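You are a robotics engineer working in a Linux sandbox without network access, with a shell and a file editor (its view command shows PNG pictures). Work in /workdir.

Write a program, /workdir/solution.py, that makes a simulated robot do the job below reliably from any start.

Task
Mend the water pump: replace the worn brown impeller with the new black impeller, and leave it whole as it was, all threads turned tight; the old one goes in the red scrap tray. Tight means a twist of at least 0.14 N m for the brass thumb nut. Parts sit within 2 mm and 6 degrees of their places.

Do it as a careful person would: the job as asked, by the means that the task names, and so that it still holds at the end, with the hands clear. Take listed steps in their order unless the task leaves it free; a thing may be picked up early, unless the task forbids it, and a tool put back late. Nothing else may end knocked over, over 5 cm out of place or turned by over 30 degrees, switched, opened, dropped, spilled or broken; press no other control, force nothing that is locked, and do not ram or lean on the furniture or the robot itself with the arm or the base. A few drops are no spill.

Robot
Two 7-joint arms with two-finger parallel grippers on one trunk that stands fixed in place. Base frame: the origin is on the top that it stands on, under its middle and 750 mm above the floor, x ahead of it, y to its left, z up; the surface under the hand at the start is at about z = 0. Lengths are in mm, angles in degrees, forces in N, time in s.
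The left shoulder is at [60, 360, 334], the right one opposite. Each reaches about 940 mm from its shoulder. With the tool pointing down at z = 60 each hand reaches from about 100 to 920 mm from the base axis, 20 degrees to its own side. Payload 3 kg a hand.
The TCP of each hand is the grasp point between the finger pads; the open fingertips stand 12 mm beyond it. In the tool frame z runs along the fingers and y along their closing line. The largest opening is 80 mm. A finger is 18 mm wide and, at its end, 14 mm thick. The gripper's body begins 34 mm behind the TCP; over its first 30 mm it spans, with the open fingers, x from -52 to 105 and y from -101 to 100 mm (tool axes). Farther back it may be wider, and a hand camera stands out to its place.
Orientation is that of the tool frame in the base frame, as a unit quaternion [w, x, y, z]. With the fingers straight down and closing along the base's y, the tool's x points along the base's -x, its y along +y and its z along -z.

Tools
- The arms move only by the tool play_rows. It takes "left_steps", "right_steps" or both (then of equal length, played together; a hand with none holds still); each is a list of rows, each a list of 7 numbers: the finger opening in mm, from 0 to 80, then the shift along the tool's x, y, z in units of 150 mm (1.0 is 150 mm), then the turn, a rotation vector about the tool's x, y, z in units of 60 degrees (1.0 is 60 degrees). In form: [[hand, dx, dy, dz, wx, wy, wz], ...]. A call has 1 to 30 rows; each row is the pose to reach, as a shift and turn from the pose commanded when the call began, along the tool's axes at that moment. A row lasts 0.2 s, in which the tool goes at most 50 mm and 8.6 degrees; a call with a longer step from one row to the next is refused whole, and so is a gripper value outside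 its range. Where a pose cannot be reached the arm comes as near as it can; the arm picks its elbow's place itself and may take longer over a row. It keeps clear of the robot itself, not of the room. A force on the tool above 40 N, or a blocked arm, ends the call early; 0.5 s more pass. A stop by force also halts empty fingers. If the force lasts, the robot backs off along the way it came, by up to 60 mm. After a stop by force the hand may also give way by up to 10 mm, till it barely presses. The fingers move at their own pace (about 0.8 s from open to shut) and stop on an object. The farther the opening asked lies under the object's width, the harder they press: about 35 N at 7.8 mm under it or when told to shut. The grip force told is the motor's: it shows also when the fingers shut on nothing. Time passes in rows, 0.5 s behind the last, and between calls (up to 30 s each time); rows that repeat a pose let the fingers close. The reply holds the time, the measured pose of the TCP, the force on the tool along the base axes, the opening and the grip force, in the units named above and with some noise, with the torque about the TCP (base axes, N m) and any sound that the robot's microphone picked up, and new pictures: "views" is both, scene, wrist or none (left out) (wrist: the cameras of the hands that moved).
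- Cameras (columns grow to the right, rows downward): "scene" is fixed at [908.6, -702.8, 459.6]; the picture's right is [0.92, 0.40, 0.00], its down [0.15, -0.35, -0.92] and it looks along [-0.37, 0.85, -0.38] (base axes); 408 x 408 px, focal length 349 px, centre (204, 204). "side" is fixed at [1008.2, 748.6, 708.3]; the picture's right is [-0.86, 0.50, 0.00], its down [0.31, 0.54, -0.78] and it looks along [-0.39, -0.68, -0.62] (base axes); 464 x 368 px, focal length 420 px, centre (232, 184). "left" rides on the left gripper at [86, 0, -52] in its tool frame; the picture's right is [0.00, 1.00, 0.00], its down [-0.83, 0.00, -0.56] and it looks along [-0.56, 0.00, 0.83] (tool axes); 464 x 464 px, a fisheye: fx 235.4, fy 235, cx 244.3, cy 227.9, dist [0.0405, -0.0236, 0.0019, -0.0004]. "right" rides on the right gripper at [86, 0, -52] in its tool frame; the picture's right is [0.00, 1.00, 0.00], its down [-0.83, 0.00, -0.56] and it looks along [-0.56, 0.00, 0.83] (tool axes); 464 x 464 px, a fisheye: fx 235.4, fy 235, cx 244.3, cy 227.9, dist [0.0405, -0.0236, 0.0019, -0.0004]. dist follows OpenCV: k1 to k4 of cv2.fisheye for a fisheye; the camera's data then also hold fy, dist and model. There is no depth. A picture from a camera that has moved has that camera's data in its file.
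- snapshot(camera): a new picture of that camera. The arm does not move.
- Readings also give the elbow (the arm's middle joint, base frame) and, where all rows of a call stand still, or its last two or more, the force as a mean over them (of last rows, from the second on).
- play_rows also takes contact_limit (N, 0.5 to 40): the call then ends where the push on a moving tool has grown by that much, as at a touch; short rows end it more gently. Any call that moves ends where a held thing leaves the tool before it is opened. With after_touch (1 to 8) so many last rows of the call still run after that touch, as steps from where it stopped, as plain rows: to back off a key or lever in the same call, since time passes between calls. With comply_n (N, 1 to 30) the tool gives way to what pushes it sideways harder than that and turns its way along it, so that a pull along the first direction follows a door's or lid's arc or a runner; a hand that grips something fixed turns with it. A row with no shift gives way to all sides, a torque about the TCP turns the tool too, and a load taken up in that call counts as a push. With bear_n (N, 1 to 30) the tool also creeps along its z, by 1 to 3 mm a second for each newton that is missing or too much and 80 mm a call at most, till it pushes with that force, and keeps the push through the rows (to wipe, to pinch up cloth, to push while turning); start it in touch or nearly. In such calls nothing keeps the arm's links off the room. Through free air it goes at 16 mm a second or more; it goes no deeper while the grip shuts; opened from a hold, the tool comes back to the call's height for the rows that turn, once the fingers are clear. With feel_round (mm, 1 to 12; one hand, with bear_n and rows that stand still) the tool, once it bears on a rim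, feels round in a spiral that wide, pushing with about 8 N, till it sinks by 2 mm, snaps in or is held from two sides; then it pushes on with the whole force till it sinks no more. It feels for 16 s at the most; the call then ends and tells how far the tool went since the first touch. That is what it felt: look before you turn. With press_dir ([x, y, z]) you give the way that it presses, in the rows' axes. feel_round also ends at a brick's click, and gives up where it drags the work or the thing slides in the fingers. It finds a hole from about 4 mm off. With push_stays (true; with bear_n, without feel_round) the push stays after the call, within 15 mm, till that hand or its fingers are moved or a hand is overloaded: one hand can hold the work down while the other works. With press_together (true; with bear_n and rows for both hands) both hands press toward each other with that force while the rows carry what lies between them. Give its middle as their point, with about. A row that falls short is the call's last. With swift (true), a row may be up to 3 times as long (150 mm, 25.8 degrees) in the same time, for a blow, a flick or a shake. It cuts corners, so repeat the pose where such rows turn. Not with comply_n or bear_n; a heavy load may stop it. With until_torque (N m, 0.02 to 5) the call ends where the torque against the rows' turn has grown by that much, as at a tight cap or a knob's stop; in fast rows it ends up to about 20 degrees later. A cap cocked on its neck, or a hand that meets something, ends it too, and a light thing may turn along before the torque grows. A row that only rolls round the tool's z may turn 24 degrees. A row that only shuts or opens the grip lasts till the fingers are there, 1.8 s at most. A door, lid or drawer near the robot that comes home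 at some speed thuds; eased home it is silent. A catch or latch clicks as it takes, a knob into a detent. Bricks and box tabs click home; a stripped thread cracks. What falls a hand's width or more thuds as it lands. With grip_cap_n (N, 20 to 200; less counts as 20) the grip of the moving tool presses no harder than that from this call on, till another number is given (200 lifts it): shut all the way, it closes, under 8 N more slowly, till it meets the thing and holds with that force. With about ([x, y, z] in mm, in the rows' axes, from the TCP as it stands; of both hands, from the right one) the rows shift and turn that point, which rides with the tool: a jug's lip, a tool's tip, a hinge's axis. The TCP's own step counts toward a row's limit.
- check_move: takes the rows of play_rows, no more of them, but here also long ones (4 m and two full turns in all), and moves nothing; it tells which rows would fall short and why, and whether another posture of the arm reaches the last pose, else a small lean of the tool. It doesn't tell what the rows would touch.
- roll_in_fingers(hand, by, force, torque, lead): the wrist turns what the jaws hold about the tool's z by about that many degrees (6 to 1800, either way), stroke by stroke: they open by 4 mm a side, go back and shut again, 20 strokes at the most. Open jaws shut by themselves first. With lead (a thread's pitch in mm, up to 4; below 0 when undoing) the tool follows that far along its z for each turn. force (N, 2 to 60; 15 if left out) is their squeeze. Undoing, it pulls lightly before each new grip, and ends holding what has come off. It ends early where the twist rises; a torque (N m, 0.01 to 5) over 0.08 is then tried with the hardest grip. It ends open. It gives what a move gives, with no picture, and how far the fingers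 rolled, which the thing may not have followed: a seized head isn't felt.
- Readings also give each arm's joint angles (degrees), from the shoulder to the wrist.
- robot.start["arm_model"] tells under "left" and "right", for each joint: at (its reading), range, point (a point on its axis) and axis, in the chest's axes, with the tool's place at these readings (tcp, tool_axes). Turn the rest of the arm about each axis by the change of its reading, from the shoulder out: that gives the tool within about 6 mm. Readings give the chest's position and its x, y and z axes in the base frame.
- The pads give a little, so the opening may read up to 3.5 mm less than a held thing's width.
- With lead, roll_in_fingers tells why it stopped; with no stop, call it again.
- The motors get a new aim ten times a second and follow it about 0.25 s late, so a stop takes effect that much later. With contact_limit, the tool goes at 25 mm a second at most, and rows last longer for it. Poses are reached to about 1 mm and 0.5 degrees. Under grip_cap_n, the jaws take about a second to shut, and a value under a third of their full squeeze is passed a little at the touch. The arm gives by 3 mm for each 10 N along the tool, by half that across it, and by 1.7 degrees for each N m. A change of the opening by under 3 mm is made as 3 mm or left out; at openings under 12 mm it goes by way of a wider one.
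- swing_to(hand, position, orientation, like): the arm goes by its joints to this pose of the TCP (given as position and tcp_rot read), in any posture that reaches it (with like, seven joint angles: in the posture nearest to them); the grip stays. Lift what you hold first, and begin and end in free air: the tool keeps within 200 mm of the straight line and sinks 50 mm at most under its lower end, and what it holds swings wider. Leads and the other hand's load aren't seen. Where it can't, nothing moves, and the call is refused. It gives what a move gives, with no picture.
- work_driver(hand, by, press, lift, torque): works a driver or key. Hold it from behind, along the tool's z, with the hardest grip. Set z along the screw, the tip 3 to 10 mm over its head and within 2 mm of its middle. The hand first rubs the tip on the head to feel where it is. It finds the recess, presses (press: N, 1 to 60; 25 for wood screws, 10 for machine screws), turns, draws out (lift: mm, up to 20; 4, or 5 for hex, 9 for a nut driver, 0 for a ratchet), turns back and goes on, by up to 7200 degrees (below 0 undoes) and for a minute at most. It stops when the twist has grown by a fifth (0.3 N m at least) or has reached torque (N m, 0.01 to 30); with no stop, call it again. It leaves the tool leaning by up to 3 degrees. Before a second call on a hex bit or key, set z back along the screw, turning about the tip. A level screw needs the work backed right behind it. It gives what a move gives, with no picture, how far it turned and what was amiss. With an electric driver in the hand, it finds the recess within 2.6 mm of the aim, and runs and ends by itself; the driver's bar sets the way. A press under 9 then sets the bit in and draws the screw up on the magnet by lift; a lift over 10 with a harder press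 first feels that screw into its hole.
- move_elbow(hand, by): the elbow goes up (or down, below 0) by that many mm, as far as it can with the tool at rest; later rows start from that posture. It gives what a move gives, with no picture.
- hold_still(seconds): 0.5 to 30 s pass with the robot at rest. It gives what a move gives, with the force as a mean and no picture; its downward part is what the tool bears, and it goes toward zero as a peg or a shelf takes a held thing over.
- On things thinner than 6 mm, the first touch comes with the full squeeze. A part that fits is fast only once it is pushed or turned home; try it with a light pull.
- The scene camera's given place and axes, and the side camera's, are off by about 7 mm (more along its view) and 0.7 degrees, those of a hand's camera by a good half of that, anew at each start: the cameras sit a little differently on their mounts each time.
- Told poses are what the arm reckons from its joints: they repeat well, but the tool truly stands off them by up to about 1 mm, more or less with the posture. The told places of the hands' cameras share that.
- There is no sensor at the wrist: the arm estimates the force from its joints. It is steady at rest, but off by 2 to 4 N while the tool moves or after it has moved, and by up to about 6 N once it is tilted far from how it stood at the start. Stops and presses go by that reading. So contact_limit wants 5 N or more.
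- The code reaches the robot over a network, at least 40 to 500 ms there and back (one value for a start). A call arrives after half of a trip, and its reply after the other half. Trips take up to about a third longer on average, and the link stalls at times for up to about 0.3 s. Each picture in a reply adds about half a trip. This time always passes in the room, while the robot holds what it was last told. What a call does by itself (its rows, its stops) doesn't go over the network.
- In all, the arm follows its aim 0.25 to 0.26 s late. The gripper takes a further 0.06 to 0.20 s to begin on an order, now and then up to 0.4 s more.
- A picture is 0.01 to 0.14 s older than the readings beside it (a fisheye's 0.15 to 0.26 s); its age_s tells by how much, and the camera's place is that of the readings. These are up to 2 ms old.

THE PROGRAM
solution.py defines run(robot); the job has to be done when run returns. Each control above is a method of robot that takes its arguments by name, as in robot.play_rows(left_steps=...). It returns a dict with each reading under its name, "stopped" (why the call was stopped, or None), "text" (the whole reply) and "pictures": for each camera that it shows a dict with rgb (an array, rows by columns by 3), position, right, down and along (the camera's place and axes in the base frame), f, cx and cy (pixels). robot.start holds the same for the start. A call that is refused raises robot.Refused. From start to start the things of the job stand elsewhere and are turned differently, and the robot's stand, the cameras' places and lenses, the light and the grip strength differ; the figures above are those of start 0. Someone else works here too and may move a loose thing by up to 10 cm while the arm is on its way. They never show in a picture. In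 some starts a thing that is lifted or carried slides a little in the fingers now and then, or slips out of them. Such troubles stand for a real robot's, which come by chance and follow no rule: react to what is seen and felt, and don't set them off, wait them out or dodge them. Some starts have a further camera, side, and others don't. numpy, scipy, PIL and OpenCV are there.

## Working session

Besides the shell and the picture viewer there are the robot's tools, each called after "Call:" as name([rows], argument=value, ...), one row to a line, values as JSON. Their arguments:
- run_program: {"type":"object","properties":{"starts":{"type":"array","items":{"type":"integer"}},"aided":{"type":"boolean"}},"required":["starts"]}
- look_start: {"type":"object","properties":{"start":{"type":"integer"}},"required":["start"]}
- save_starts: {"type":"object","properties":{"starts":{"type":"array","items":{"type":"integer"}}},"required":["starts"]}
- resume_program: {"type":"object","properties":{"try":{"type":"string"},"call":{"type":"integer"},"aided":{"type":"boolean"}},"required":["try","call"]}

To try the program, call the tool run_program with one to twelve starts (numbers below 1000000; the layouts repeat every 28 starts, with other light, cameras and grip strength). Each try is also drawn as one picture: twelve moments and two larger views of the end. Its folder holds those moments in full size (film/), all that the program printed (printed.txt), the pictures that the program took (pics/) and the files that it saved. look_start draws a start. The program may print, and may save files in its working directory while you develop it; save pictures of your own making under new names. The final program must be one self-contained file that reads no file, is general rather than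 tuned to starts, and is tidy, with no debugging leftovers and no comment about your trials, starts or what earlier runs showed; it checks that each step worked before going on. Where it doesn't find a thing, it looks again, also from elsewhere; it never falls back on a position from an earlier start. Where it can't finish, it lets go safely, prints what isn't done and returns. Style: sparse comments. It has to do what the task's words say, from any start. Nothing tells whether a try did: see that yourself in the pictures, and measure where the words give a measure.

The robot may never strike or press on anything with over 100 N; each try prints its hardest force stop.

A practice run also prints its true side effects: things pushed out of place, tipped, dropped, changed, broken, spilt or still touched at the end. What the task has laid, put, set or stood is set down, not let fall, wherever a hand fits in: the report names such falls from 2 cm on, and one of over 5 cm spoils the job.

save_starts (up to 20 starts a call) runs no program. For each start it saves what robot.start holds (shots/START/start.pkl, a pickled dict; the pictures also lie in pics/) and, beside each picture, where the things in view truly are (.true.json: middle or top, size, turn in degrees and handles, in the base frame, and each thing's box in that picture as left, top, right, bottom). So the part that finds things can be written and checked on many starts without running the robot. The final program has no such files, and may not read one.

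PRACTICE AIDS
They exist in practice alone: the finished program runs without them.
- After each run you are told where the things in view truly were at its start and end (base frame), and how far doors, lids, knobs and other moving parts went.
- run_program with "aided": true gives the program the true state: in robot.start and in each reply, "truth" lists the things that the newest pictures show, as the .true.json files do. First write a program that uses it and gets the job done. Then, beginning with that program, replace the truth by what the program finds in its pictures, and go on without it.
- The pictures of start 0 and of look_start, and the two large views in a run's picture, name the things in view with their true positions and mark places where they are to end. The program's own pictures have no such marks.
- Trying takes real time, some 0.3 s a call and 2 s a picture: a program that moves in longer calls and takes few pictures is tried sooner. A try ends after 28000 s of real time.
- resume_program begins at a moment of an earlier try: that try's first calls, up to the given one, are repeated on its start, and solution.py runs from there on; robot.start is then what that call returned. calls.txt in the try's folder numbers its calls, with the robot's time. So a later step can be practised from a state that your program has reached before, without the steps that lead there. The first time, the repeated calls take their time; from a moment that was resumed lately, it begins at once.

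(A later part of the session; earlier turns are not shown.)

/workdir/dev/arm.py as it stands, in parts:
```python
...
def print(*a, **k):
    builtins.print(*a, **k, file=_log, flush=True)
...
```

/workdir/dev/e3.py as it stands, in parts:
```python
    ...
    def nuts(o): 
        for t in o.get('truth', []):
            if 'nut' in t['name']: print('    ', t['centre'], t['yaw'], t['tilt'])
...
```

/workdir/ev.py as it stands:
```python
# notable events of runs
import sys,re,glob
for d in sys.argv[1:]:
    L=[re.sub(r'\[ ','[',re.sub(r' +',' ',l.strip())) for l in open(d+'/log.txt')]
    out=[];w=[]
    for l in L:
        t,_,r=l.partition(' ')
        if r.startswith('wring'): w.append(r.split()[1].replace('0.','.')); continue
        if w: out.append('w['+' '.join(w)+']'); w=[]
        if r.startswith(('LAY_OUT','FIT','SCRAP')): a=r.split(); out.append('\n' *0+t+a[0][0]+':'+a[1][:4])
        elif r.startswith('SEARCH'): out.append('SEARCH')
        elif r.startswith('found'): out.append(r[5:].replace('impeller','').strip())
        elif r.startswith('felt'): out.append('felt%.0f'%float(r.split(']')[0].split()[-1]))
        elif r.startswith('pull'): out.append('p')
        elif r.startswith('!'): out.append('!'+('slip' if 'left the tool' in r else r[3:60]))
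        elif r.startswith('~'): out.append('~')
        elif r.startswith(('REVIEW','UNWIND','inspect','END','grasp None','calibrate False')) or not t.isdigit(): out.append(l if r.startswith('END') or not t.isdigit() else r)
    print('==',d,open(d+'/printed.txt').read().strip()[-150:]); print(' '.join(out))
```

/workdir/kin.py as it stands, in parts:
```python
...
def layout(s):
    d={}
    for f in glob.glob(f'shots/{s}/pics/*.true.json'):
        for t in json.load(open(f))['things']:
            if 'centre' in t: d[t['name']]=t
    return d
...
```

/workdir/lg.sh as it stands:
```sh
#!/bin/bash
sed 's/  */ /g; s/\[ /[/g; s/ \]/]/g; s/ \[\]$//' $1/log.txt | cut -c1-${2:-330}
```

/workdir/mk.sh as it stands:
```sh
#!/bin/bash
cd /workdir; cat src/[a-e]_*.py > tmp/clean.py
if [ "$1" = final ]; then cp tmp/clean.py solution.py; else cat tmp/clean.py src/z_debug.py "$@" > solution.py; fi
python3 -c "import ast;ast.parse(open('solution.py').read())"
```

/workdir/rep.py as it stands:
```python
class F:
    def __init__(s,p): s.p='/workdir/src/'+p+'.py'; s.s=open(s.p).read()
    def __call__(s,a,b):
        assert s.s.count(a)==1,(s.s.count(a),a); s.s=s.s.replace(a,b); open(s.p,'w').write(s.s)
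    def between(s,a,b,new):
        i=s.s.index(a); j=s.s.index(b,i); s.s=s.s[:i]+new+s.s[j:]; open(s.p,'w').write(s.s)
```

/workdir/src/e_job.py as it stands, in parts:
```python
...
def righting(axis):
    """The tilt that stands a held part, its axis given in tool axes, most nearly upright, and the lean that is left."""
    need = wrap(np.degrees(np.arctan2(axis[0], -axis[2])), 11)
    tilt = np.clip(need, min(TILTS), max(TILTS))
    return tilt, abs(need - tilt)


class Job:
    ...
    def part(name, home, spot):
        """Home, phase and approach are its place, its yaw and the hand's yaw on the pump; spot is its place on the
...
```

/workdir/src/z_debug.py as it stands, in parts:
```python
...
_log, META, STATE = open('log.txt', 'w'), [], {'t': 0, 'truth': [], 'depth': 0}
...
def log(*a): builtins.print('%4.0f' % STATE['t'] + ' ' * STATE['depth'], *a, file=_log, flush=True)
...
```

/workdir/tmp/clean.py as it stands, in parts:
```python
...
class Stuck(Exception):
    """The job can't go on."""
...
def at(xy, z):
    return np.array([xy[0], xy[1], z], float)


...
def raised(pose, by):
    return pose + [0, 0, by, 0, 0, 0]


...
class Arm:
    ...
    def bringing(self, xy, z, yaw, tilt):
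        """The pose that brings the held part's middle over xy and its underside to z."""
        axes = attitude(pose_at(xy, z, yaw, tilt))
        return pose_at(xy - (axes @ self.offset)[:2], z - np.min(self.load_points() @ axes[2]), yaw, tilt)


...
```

Call:
run_program(starts=[243,113], aided=true)

```text
start 243: the program ran to its end; ended at 839 s after 371 calls; force stops 0; side effects: none; picture: runs/033_start243/film.png
truly, at the start (base frame, mm): water pump base middle [552.0, 125.0, 63.0], turned 36.0 degrees; black impeller middle [653.0, -137.0, 20.0], turned -156.0 degrees; cream pump housing middle [552.0, 125.0, 59.0], turned 36.0 degrees; blue slinger ring middle [552.0, 125.0, 81.0], turned 36.0 degrees; brass thumb nut middle [488.0, 128.0, 59.0], turned 36.0 degrees; brass thumb nut middle [569.0, 187.0, 59.0], turned 36.0 degrees; brass thumb nut middle [535.0, 63.0, 59.0], turned 36.0 degrees; brass thumb nut middle [616.0, 122.0, 59.0], turned 36.0 degrees; red scrap tray top [553.0, 413.0, 4.0], turned 91.0 degrees; pump board middle [441.0, -208.0, 5.0], turned 90.0 degrees; new part board middle [655.0, -196.0, 11.0], turned 93.0 degrees; red scrap tray middle [553.0, 413.0, 15.0], turned 91.0 degrees; water pump leaflet middle [173.0, -15.0, 133.0], turned 91.0 degrees
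truly, at the end (base frame, mm): water pump base middle [552.0, 125.0, 63.0], turned 36.0 degrees; black impeller middle [552.0, 124.0, 53.0], turned 36.0 degrees; cream pump housing middle [553.0, 125.0, 59.0], turned 36.0 degrees; blue slinger ring middle [500.0, -253.0, 14.0], turned 175.0 degrees; brass thumb nut middle [531.0, -303.0, 19.0], turned -69.0 degrees; brass thumb nut middle [421.0, -168.0, 19.0], turned 122.0 degrees; brass thumb nut middle [481.0, -304.0, 19.0], turned -129.0 degrees; brass thumb nut middle [430.0, -303.0, 19.0], turned 21.0 degrees; worn brown impeller middle [556.0, 415.0, 15.0], turned -120.0 degrees; red scrap tray top [553.0, 413.0, 4.0], turned 91.0 degrees; used spark plug middle [426.0, 745.0, 45.0], turned 0.0 degrees; used spark plug middle [390.0, 745.0, 45.0], turned 0.0 degrees; red scrap tray middle [553.0, 413.0, 15.0], turned 91.0 degrees; spark plug block middle [426.0, 745.0, 15.0], turned 0.0 degrees; trolling motor tiller middle [344.0, -813.0, 56.0], turned to -35.0 degrees (shut -35.0, open 35.0)
truly, parts that move: trolling motor tiller turns from -35 (shut) to 35 (open) degrees: -35 at the start, -35 to -35 on the way, -35 at the end
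The pump is not mended: test over
Not done: fit the housing, fit the ring, fit the nut, fit the nut, fit the nut, fit the nut

start 113: the program ran to its end; ended at 717 s after 323 calls; force stops 0; side effects: none; picture: runs/033_start113/film.png
truly, at the start (base frame, mm): water pump base middle [408.0, -4.0, 63.0], turned 73.0 degrees; black impeller middle [709.0, -316.0, 18.0], turned -79.0 degrees; cream pump housing middle [408.0, -4.0, 59.0], turned 73.0 degrees; blue slinger ring middle [408.0, -4.0, 81.0], turned 73.0 degrees; brass thumb nut middle [355.0, -40.0, 59.0], turned 73.0 degrees; brass thumb nut middle [385.0, 55.0, 59.0], turned 73.0 degrees; brass thumb nut middle [432.0, -64.0, 59.0], turned 73.0 degrees; brass thumb nut middle [461.0, 31.0, 59.0], turned 73.0 degrees; red scrap tray top [550.0, 316.0, 4.0], turned 91.0 degrees; red scrap tray middle [550.0, 316.0, 15.0], turned 91.0 degrees; pump board middle [445.0, -300.0, 5.0], turned 90.0 degrees; new part board middle [645.0, -295.0, 11.0], turned 90.0 degrees
truly, at the end (base frame, mm): water pump base middle [407.0, -5.0, 63.0], turned 73.0 degrees; black impeller middle [408.0, -5.0, 53.0], turned 12.0 degrees; cream pump housing middle [407.0, -5.0, 59.0], turned 72.0 degrees; blue slinger ring middle [505.0, -340.0, 14.0], turned 0.0 degrees; brass thumb nut middle [534.0, -394.0, 19.0], turned 113.0 degrees; brass thumb nut middle [399.0, -270.0, 19.0], turned -43.0 degrees; brass thumb nut middle [484.0, -394.0, 19.0], turned 94.0 degrees; brass thumb nut middle [435.0, -394.0, 19.0], turned 114.0 degrees; worn brown impeller middle [552.0, 316.0, 15.0], turned 60.0 degrees; red scrap tray top [550.0, 316.0, 4.0], turned 91.0 degrees; plug tester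 hood middle [182.0, 750.0, 127.0], turned to -0.0 degrees (shut 0.0, open 100.0); red scrap tray middle [550.0, 316.0, 15.0], turned 91.0 degrees; spark plug tester test key middle [266.0, 772.0, 50.0], slid to -0.0 (shut 0.0, open 2.0); pump board middle [445.0, -300.0, 5.0], turned 90.0 degrees
truly, parts that move: plug tester hood turns from 0 (shut) to 100 (open) degrees: -0 at the start, -0 to -0 on the way, -0 at the end; spark plug tester test key slides from 0 (shut) to 2 (open) mm: -0 at the start, -0 to -0 on the way, -0 at the end; trolling motor tiller turns from -35 (shut) to 35 (open) degrees: -35 at the start, -35 to -35 on the way, -35 at the end
The pump is not mended: test over
Not done: fit the housing, fit the ring, fit the nut, fit the nut, fit the nut, fit the nut
```

```bash
cd /workdir; python3 ev.py runs/033_* | cut -c1-700; for s in 243 113; do ./lg.sh runs/033_start$s 130 | sed -n '/LAY_OUT housing/,/LAY_OUT cup/p' | grep "ease\|housing" | head -12; done; (time timeout 200 python3 dev/fake2.py "[56,57]" 0.004) 2>&1 | cut -c1-200 | head -5
```

```text
== runs/033_start113 The pump is not mended: test over
Not done: fit the housing, fit the ring, fit the nut, fit the nut, fit the nut, fit the nut
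SEARCH new  [708.3 -316.2 16.9] lean 18 117L:nut p 198L:nut p 265L:nut p 334L:nut p 404L:ring 428L:hous REVIEW SEARCH nut [398.8 -269.7 19. ] lean 0 499L:cup 534L:worn 556S:worn 586F:new 586L:new !slip !oubt 79.6 0.0 37.1 12.0 None 616F:new felt60 646F:cup 672F:hous felt72 717 END
== runs/033_start243 The pump is not mended: test over
Not done: fit the housing, fit the ring, fit the nut, fit the nut, fit the nut, fit the nut
SEARCH new  [652.3 -136.3 19.1] lean 1 118L:nut p 195L:nut p 270L:nut p !slip !oubt 80.0 0.1 0.0 28.8 None SEARCH nut [428.6 -302.6 19. ] lean 0 362L:nut p p 451L:ring ~ 483L:hous ~ REVIEW SEARCH nut [419.3 -168.8 19. ] lean 0 560L:cup ~ !slip !oubt 80.0 0.1 0.0 28.9 None SEARCH !'far as the arm can: row 20 (row 20: the arm is stretched cup [550.5 124.6 54.5] lean 0 mounted 598L:cup ~ 637L:worn ~ 663S:worn 693F:new 693L:new 717F:new felt59 755F:cup 790F:hous felt77 839 END
 483 LAY_OUT housing
 492 . #32 housing 0.66 d [-0.3 0.1 0.] err [-0.7 0.5 -0.] yaw 0.1
 513 ease [0.1 -0.5 19.6] [0.4 2.2 0.7] w 59.8 37.5
 522 ease [0.6 0.4 0.7] [0.9 1.8 4.5] w 59.8 36.8
 525 . #33 housing 0.77 d [-0.5 -0.1 0.] err [-0.8 0. 0.] yaw 0.4
 530 . #35 housing 0.77 d [-0.5 -0.1 0.] err [-1.4 -0.1 0.] yaw 0.4
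 428 LAY_OUT housing
 432 . #28 housing 0.69 d [-0.1 0.1 0.] err [-0.3 0.2 -0.] yaw -0.3
 449 ease [0.7 -0.1 21.3] [-0.9 0.5 -0.1] w 59.7 38.7
 460 ease [0.1 0.4 1.3] [-0.8 -1.2 1.6] w 59.7 37.2
 462 . #29 housing 0.79 d [-0.1 0.4 0.] err [-0.5 -0. 0.] yaw 0.2
 468 . #31 housing 0.74 d [0.3 -0.3 0.] err [-0.2 -0.3 0.] yaw 0.2
56 OK  t 1465 pics 116 ['drop nut 0', 'back nut', 'HIT 3 [438.7 138.4 120.5]', 'drop ring 90', 'HIT 5 [438.5 138.1 118.3]', 'drop worn impeller 90', 'HIT 65 [439.2 138.8  59. ]', 'back housing', 'HIT 
57 OK  t 1323 pics 110 ['drop nut 180', 'moved new impeller', 'drop housing 0', 'drop ring 90', 'drop ring 0']

real	1m29.455s
user	1m28.937s
```

```bash
cd /workdir && cat > tmp/x_left.py <<'E'

_ach, _spot, _grasp, _trav = Job.achieve, Job.spot, Job.grasp, Job.travel
FAR = {}
def ach(job, what, part):
    a = job.pump.xy[0] < 420
    if a and part is job.nuts[3]: part.spot = np.array([-21., 44.5])
    if part in ([job.ring, job.cup] if a else [job.nuts[3], job.housing]): FAR[part] = (600, 130) if a else (610, 150)
    _ach(job, what, part)
    if part.xy[1] > 0:
        part.laid = False; log('FAR'); _ach(job, what, part)
    if a and part is job.nuts[3]:
        part.centre = at(job.board.xy + [-60, -95], 19); log('FALSIFIED')
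    if part is (job.cup if a else job.housing): raise Stuck('test over')
def spot(job, arm, part):
    if part in FAR:
        xy = np.array(FAR.pop(part), float)
        return raised(arm.bringing(xy, 0, 40 if part.name != 'nut' else 0, righting(arm.twist[:, 2])[0]), -1 + 3 * (part.name == 'cup')), 0.
    return _spot(job, arm, part)
def grasp(job, arm, part, *a):
    return None if arm is job.right and not part.mounted and part.xy[1] > 0 else _grasp(job, arm, part, *a)
def trav(job, *a):
    if STATE['t'] > 950: raise Stuck('too long')
    _trav(job, *a)
Job.achieve, Job.spot, Job.grasp, Job.travel = ach, spot, grasp, trav
E
./mk.sh tmp/x_left.py; python3 -c "
from kin import layout
for n in (1,8,14,15):
    d=layout(n); print(n,[(k[:8],[round(v) for v in d[k]['centre'][:2]]) for k in ('water pump base','red scrap tray','pump board')])"
```

```text
1 [('water pu', [408, -4]), ('red scra', [550, 316]), ('pump boa', [445, -300])]
8 [('water pu', [440, -27]), ('red scra', [560, 315]), ('pump boa', [445, -300])]
14 [('water pu', [463, 5]), ('red scra', [564, 288]), ('pump boa', [445, -300])]
15 [('water pu', [440, 23]), ('red scra', [538, 286]), ('pump boa', [442, -327])]
```

Call:
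run_program(starts=[113,120], aided=true)

```text
start 113: the program ran to its end; ended at 522 s after 219 calls; force stops 0; side effects: none; picture: runs/034_start113/film.png
truly, at the start (base frame, mm): water pump base middle [408.0, -4.0, 63.0], turned 73.0 degrees; black impeller middle [709.0, -316.0, 18.0], turned -79.0 degrees; cream pump housing middle [408.0, -4.0, 59.0], turned 73.0 degrees; blue slinger ring middle [408.0, -4.0, 81.0], turned 73.0 degrees; brass thumb nut middle [355.0, -40.0, 59.0], turned 73.0 degrees; brass thumb nut middle [385.0, 55.0, 59.0], turned 73.0 degrees; brass thumb nut middle [432.0, -64.0, 59.0], turned 73.0 degrees; brass thumb nut middle [461.0, 31.0, 59.0], turned 73.0 degrees; red scrap tray top [550.0, 316.0, 4.0], turned 91.0 degrees; red scrap tray middle [550.0, 316.0, 15.0], turned 91.0 degrees; pump board middle [445.0, -300.0, 5.0], turned 90.0 degrees; new part board middle [645.0, -295.0, 11.0], turned 90.0 degrees
truly, at the end (base frame, mm): water pump base middle [408.0, -4.0, 63.0], turned 73.0 degrees; steel liner cup middle [491.0, -260.0, 22.0], turned 1.0 degrees; black impeller middle [709.0, -316.0, 18.0], turned -79.0 degrees; cream pump housing middle [390.0, -325.0, 26.0], turned 0.0 degrees; blue slinger ring middle [511.0, -344.0, 14.0], turned 1.0 degrees; brass thumb nut middle [535.0, -396.0, 19.0], turned -177.0 degrees; brass thumb nut middle [424.0, -255.0, 19.0], turned -104.0 degrees; brass thumb nut middle [484.0, -395.0, 19.0], turned 91.0 degrees; brass thumb nut middle [434.0, -395.0, 19.0], turned -68.0 degrees; worn brown impeller middle [408.0, -5.0, 53.0], turned 73.0 degrees; red scrap tray top [550.0, 316.0, 4.0], turned 91.0 degrees; used spark plug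 middle [426.0, 645.0, 45.0], turned 0.0 degrees; used spark plug middle [390.0, 645.0, 45.0], turned 0.0 degrees; spark plug block middle [426.0, 645.0, 15.0], turned 0.0 degrees; plug tester hood middle [182.0, 750.0, 127.0], turned to -0.0 degrees (shut 0.0, open 100.0); invoice pad middle [480.0, 800.0, 4.0], turned 90.0 degrees
truly, parts that move: plug tester hood turns from 0 (shut) to 100 (open) degrees: -0 at the start, -0 to -0 on the way, -0 at the end; spark plug tester test key slides from 0 (shut) to 2 (open) mm: -0 at the start, -0 to -0 on the way, -0 at the end
The pump is not mended: test over
Not done: take off the cup, take off the worn impeller, scrap the worn impeller, fit the new impeller, fit the cup, fit the housing, fit the ring, fit the nut, fit the nut, fit the nut, fit the nut

start 120: the program ran to its end; ended at 491 s after 204 calls; force stops 0; side effects: none; picture: runs/034_start120/film.png
truly, at the start (base frame, mm): water pump base middle [440.0, -27.0, 63.0], turned 131.0 degrees; black impeller middle [599.0, -242.0, 18.0], turned 33.0 degrees; cream pump housing middle [440.0, -27.0, 59.0], turned 131.0 degrees; blue slinger ring middle [440.0, -27.0, 81.0], turned 131.0 degrees; brass thumb nut middle [442.0, -91.0, 59.0], turned 131.0 degrees; brass thumb nut middle [377.0, -15.0, 59.0], turned 131.0 degrees; brass thumb nut middle [503.0, -39.0, 59.0], turned 131.0 degrees; brass thumb nut middle [438.0, 37.0, 59.0], turned 131.0 degrees; red scrap tray top [560.0, 315.0, 4.0], turned 88.0 degrees; pump board middle [445.0, -300.0, 5.0], turned 90.0 degrees; new part board middle [652.0, -307.0, 11.0], turned 88.0 degrees; red scrap tray middle [560.0, 315.0, 15.0], turned 88.0 degrees
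truly, at the end (base frame, mm): water pump base middle [440.0, -28.0, 63.0], turned 130.0 degrees; steel liner cup middle [440.0, -28.0, 54.0], turned 130.0 degrees; black impeller middle [599.0, -242.0, 18.0], turned 33.0 degrees; cream pump housing middle [396.0, -315.0, 26.0], turned 0.0 degrees; blue slinger ring middle [505.0, -345.0, 14.0], turned 0.0 degrees; brass thumb nut middle [534.0, -395.0, 19.0], turned 101.0 degrees; brass thumb nut middle [455.0, -195.0, 19.0], turned 124.0 degrees; brass thumb nut middle [486.0, -395.0, 19.0], turned -55.0 degrees; brass thumb nut middle [435.0, -395.0, 19.0], turned -139.0 degrees; red scrap tray top [560.0, 315.0, 4.0], turned 88.0 degrees; used spark plug middle [426.0, 645.0, 45.0], turned 0.0 degrees; used spark plug middle [390.0, 645.0, 45.0], turned 0.0 degrees; spark plug block middle [426.0, 645.0, 15.0], turned 0.0 degrees; invoice pad middle [480.0, 800.0, 4.0], turned 90.0 degrees; red scrap tray middle [560.0, 315.0, 15.0], turned 88.0 degrees; pump board middle [445.0, -300.0, 5.0], turned 90.0 degrees
truly, parts that move: plug tester hood turns from 0 (shut) to 100 (open) degrees: -0 at the start, -0 to -0 on the way, -0 at the end; spark plug tester test key slides from 0 (shut) to 2 (open) mm: -0 at the start, -0 to -0 on the way, -0 at the end
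The pump is not mended: test over
Not done: take off the housing, take off the cup, take off the worn impeller, scrap the worn impeller, fit the new impeller, fit the cup, fit the housing, fit the ring, fit the nut, fit the nut, fit the nut, fit the nut
```

```bash
cd /workdir; python3 ev.py runs/034_* | grep -v "Not done" | cut -c1-600; for s in 113 120; do echo == $s; ./lg.sh runs/034_start$s 140 | sed -n '/^ *3[0-9][0-9] /,$p' | grep -v "pump\|pull" | head -34; done
```

```text
== runs/034_start113 mpeller, scrap the worn impeller, fit the new impeller, fit the cup, fit the housing, fit the ring, fit the nut, fit the nut, fit the nut, fit the nut
SEARCH new  [708.4 -316.1 16.9] lean 17 106L:nut p 186L:nut p 252L:nut p 319L:nut p 389L:ring !' far as the arm can: row 7 (row 7: the arm is stretched; !' far as the arm can: row 1 (row 1: the arm is stretched; !'s far as the arm can: row 1 (row 1: the arm is stretched REVIEW SEARCH nut [423.2 -254.9 19. ] lean 0 450L:hous 481L:cup !' far as the arm can: row 7 (row 7: the arm is stretched; !' far as the arm can: row 1 (row 1: the arm is stretched; !'s far as the arm can: row 1 (row 1: the arm is stretched REVIEW 522 END
== runs/034_start120 mpeller, scrap the worn impeller, fit the new impeller, fit the cup, fit the housing, fit the ring, fit the nut, fit the nut, fit the nut, fit the nut
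SEARCH new  [598.9 -242.8 17. ] lean 17 108L:nut p 186L:nut p 249L:nut p 315L:nut p 389L:nut 418L:ring 449L:hous !' far as the arm can: row 9 (row 9: the arm is stretched; !' far as the arm can: row 1 (row 1: the arm is stretched; !'s far as the arm can: row 1 (row 1: the arm is stretched REVIEW 491 END
== 113
 317 ease [0.3 -0.5 1.3] [0.4 0.4 0.5] w 19.9 37.8
 319 . #23 nut 0.60 d [-1.8 -0.2 0.] err [-0.7 -0.6 0.]
 319 LAY_OUT nut
 324 . #24 nut 0.73 d [0.1 -0.4 0.] err [-0.8 0.3 0.]
 387 ease [-0.4 0.2 1.9] [-0.7 1. 0.8] w 20.3 37.9
 389 . #25 nut 0.57 d [-1.1 -0.7 0.] err [-0.7 -0.3 0.]
 389 FALSIFIED
 389 LAY_OUT ring
 394 . #26 ring 0.67 d [-0.5 0.5 0.] err [-0.2 -1.1 0.]
 394 grasp [408.9 -3.7 92.5 72.6 45. 0.]
 405 ! [' far as the arm can: row 7 (row 7: the arm is stretched; short by 11.0 mm and 1.0 degrees)'] [523.4 75.8 90.8] [-1.5 0.8 -0.1]
 406 ! [' far as the arm can: row 1 (row 1: the arm is stretched; short by 17.0 mm and 2.0 degrees)'] [523.2 75.9 90.7] [-1.7 0.5 -0.5]
 407 ! ['s far as the arm can: row 1 (row 1: the arm is stretched; short by 4.0 mm and 0.0 degrees)'] [523.9 75.8 89.6] [-2.7 1.4 -0.5]
 407 ease [-77.7 -55.5 74.2] [-2.7 1.4 -0.5] w 30.8 36.7
 416 ease [0.3 -0. 1.4] [-2.1 0.2 4.1] w 30.8 36.0
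 418 . #27 ring 0.88 d [0. 0.6 0.] err [-0.9 -0.3 0.]
 418 REVIEW
 423 . #29 ring 0.84 d [0.1 0. 0.] err [-0.7 -0.3 0.]
 423 . #29 nut 0.63 d [-0.5 -1.1 0.] err [-1.9 0.2 0.]
 423 . #29 nut 0.57 d [-1.6 0.9 0.] err [-2.4 1. 0.]
 423 . #29 nut 0.63 d [0.4 0.6 0.] err [-0.3 -0. 0.]
 423 . #29 nut 0.06 d [9.6 0.8 0.] err [-39.6 0.9 0.]
 423 SEARCH nut
 429 . #31 hunt nut 0.59 [423.7 -256.4 19.] lean 0 err [-0.3 -1.4 0.]
 450 . #34 hunt nut 0.59 [423.2 -254.9 19.] lean 0 err [-0.8 0.1 0.]
 450 found nut [423.2 -254.9 19.] lean 0 
 450 LAY_OUT housing
 461 . #35 housing 0.69 d [-0.1 -0.2 0.] err [0.4 0.2 -0.] yaw -0.5
 461 grasp [409.1 -2.7 73. 72.5 45. 0.]
 478 ease [0.1 -0.1 1.7] [-2. -1.1 4.7] w 59.7 38.5
 481 . #36 housing 0.73 d [0. 0.4 0.] err [-0.1 0.4 0.] yaw 0.4
 481 LAY_OUT cup
 485 . #37 cup 0.44 d [-0. -0.7 0.] err [0.3 -0.2 0.5]
 485 . #37 worn impeller 0.09 d [-1.4 5.4 0.] 
== 120
 312 ease [0.2 0.4 0.9] [0.9 -1.2 1.3] w 21.2 34.0
 315 . #23 nut 0.59 d [-2.2 -0.7 0.] err [-1.3 -0.6 0.]
 315 LAY_OUT nut
 323 . #24 nut 0.74 d [0.8 -0. 0.] err [0. -0.2 0.]
 386 ease [0.9 0.3 1.8] [0.2 -1.4 3.5] w 19.8 34.1
 389 . #25 nut 0.62 d [-1.4 -0.4 0.] err [-0.5 -0.1 0.]
 389 FAR
 389 LAY_OUT nut
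 401 . #26 nut 0.64 d [0.9 0.4 0.] err [0.4 0.3 0.]
 401 grasp [610.4 150.3 20. -57.6 0. 0.]
 416 ease [-0.2 0.1 0.7] [-0.7 0.6 2.4] w 20.9 33.7
 418 . #27 nut 0.58 d [-0.4 -0.5 0.] err [0.1 -0.6 0.]
 418 LAY_OUT ring
 430 . #28 ring 0.72 d [0.5 -0.8 0.] err [0. -0.3 0.]
 430 grasp [438.2 -26. 92.5 130.2 45. 0.]
 447 ease [-0. 0.3 1.4] [-3. -2.1 5.8] w 30.9 33.2
 449 . #29 ring 0.91 d [-1.5 0. 0.] err [-0.9 0.1 0.]
 449 LAY_OUT housing
 454 . #30 housing 0.70 d [-0.2 -0.1 0.] err [-0.9 0.3 -0.] yaw 0.4
 454 grasp [438.1 -26.1 73. 130.4 45. 0.]
 467 ! [' far as the arm can: row 9 (row 9: the arm is stretched; short by 19.0 mm and 7.0 degrees)'] [545.7 83.7 103.2] [-0.4 -0.3 -1.]
 468 ! [' far as the arm can: row 1 (row 1: the arm is stretched; short by 17.0 mm and 5.0 degrees)'] [545.7 83.4 103.] [-0.2 -1.6 -0.3]
 469 ! ['s far as the arm can: row 1 (row 1: the arm is stretched; short by 5.0 mm and 1.0 degrees)'] [545.8 83.4 102.9] [-0.2 -1.5 -0.3]
 469 ease [-65.5 -67.7 73.] [-0.2 -1.5 -0.3] w 59.7 33.5
 478 ease [0.9 0.7 1.6] [-0.2 -0.8 5.8] w 59.7 34.6
 480 . #31 housing 0.76 d [-0.7 -0.5 0.] err [-0.2 -0.1 0.] yaw -0.4
 480 REVIEW
 485 . #33 ring 0.88 d [0.6 -0.4 0.] err [-0.3 -0.3 0.]
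 485 . #33 housing 0.74 d [0.2 -0.2 0.] err [0.1 -0.2 0.] yaw -0.4
 485 . #33 nut 0.64 d [0.6 2.2 0.] err [-0.6 0.8 0.]
 485 . #33 nut 0.60 d [-0.7 1.1 0.] err [-2.4 -0.1 0.]
 485 . #33 nut 0.62 d [1.5 0.9 0.] err [0.2 0.3 0.]
 485 . #33 nut 0.64 d [-0. -1.1 0.] err [0.1 -1.8 0.]
 491 END
```

```bash
cd /workdir && python3 - <<'E'
from rep import F
j=F('e_job')
j("SHAFT_TOP + 8 if part.mounted else part.z + 20","SHAFT_TOP + 8 if part.mounted else part.z + 38")
E
./mk.sh final && cp solution.py tmp/final_candidate2.py && diff tmp/final_candidate.py solution.py | grep '^>' | cut -c1-135; awk 'length>125' solution.py | wc -l; timeout 100 python3 dev/fake2.py "[60,61]" 0.004 | cut -c1-150
```

```text
>         self.hull = np.array([(*(np.array([u, v]) + np.clip(1.5 * unit(a), -1, 1) * [hu, hv] + r * unit(a)), z - self.half)
> def hunt(views, part, things, places, count):
>     """The best fit of a part that may lie any way up on the things at these places, from count guesses for each way."""
>     chance = colour ** 4 + 1e-9
>     step, fits = min(part.kind.radius / 4, 6), []
>         self.things, self.barred = [], []
>             any(self.comb(part, np.array(xy)) for xy in [part.xy] + STATIONS)
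>     def review(self):
>         views = self.views(self.right, [pose_at(self.board.xy + [50, side], 190, 0, 34) for side in (-70, 70)])
>                     self.search(self.right, part)
>     def comb(self, part, xy):
>         arm = self.left if xy[1] > 60 else self.right
>         xy = np.clip(xy, (420, self.board.xy[1] - 200), (650, self.tray.xy[1] + 60))
>         """Hunts round xy, but only on the bench between the board's side and the tray's."""
>         corners = np.clip([xy - reach, xy + reach], (300, self.board.xy[1] - 280), (800, self.tray.xy[1] + 160))
>         return hunt(views, part, self.others(), RANDOM.uniform(*corners, (20000, 2)), int(1500 + 30 * reach))
>                 self.lift(arm, part, SHAFT_TOP + 8 if part.mounted else part.z + 38)
>         self.review()
>         things, hand = self.others() + self.barred, hand_points(part.kind.opening)
>         wanted = self.board.xy + (part.spot if arm is self.right else (0, 120))
>         order = np.argsort(np.linalg.norm(places - wanted, axis=1) + 100 * (floors == 0))
>         """A spot where the part meets something or comes to lie aslant is barred till the board has been looked over."""
>         for attempt in range(5):
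>             released = self.put(arm, part, pose, floor)
>             if not released or 3 < part.lean < 45:
>                 self.barred.append(Thing('housing', part.xy, floor, part.yaw))
>             elif self.barred:
>                 self.barred.clear()
>                 self.review()
>             if released:
>         if held is None and not part.mounted and part.xy[1] > 0:
>             arm = self.left
>             held = self.take(arm, part, list(TILTS))
>             self.search(self.right, part)
0
60 OK  t 1066 pics 77 ['drop nut 180']
61 OK  t 1407 pics 116 ['drop nut 180', 'drop nut 180', 'drop cup 180', 'drop cup 90', 'drop housing 0', 'drop nut 90', 'HIT 4 [ 384.5 -415.3   38.5]'
```

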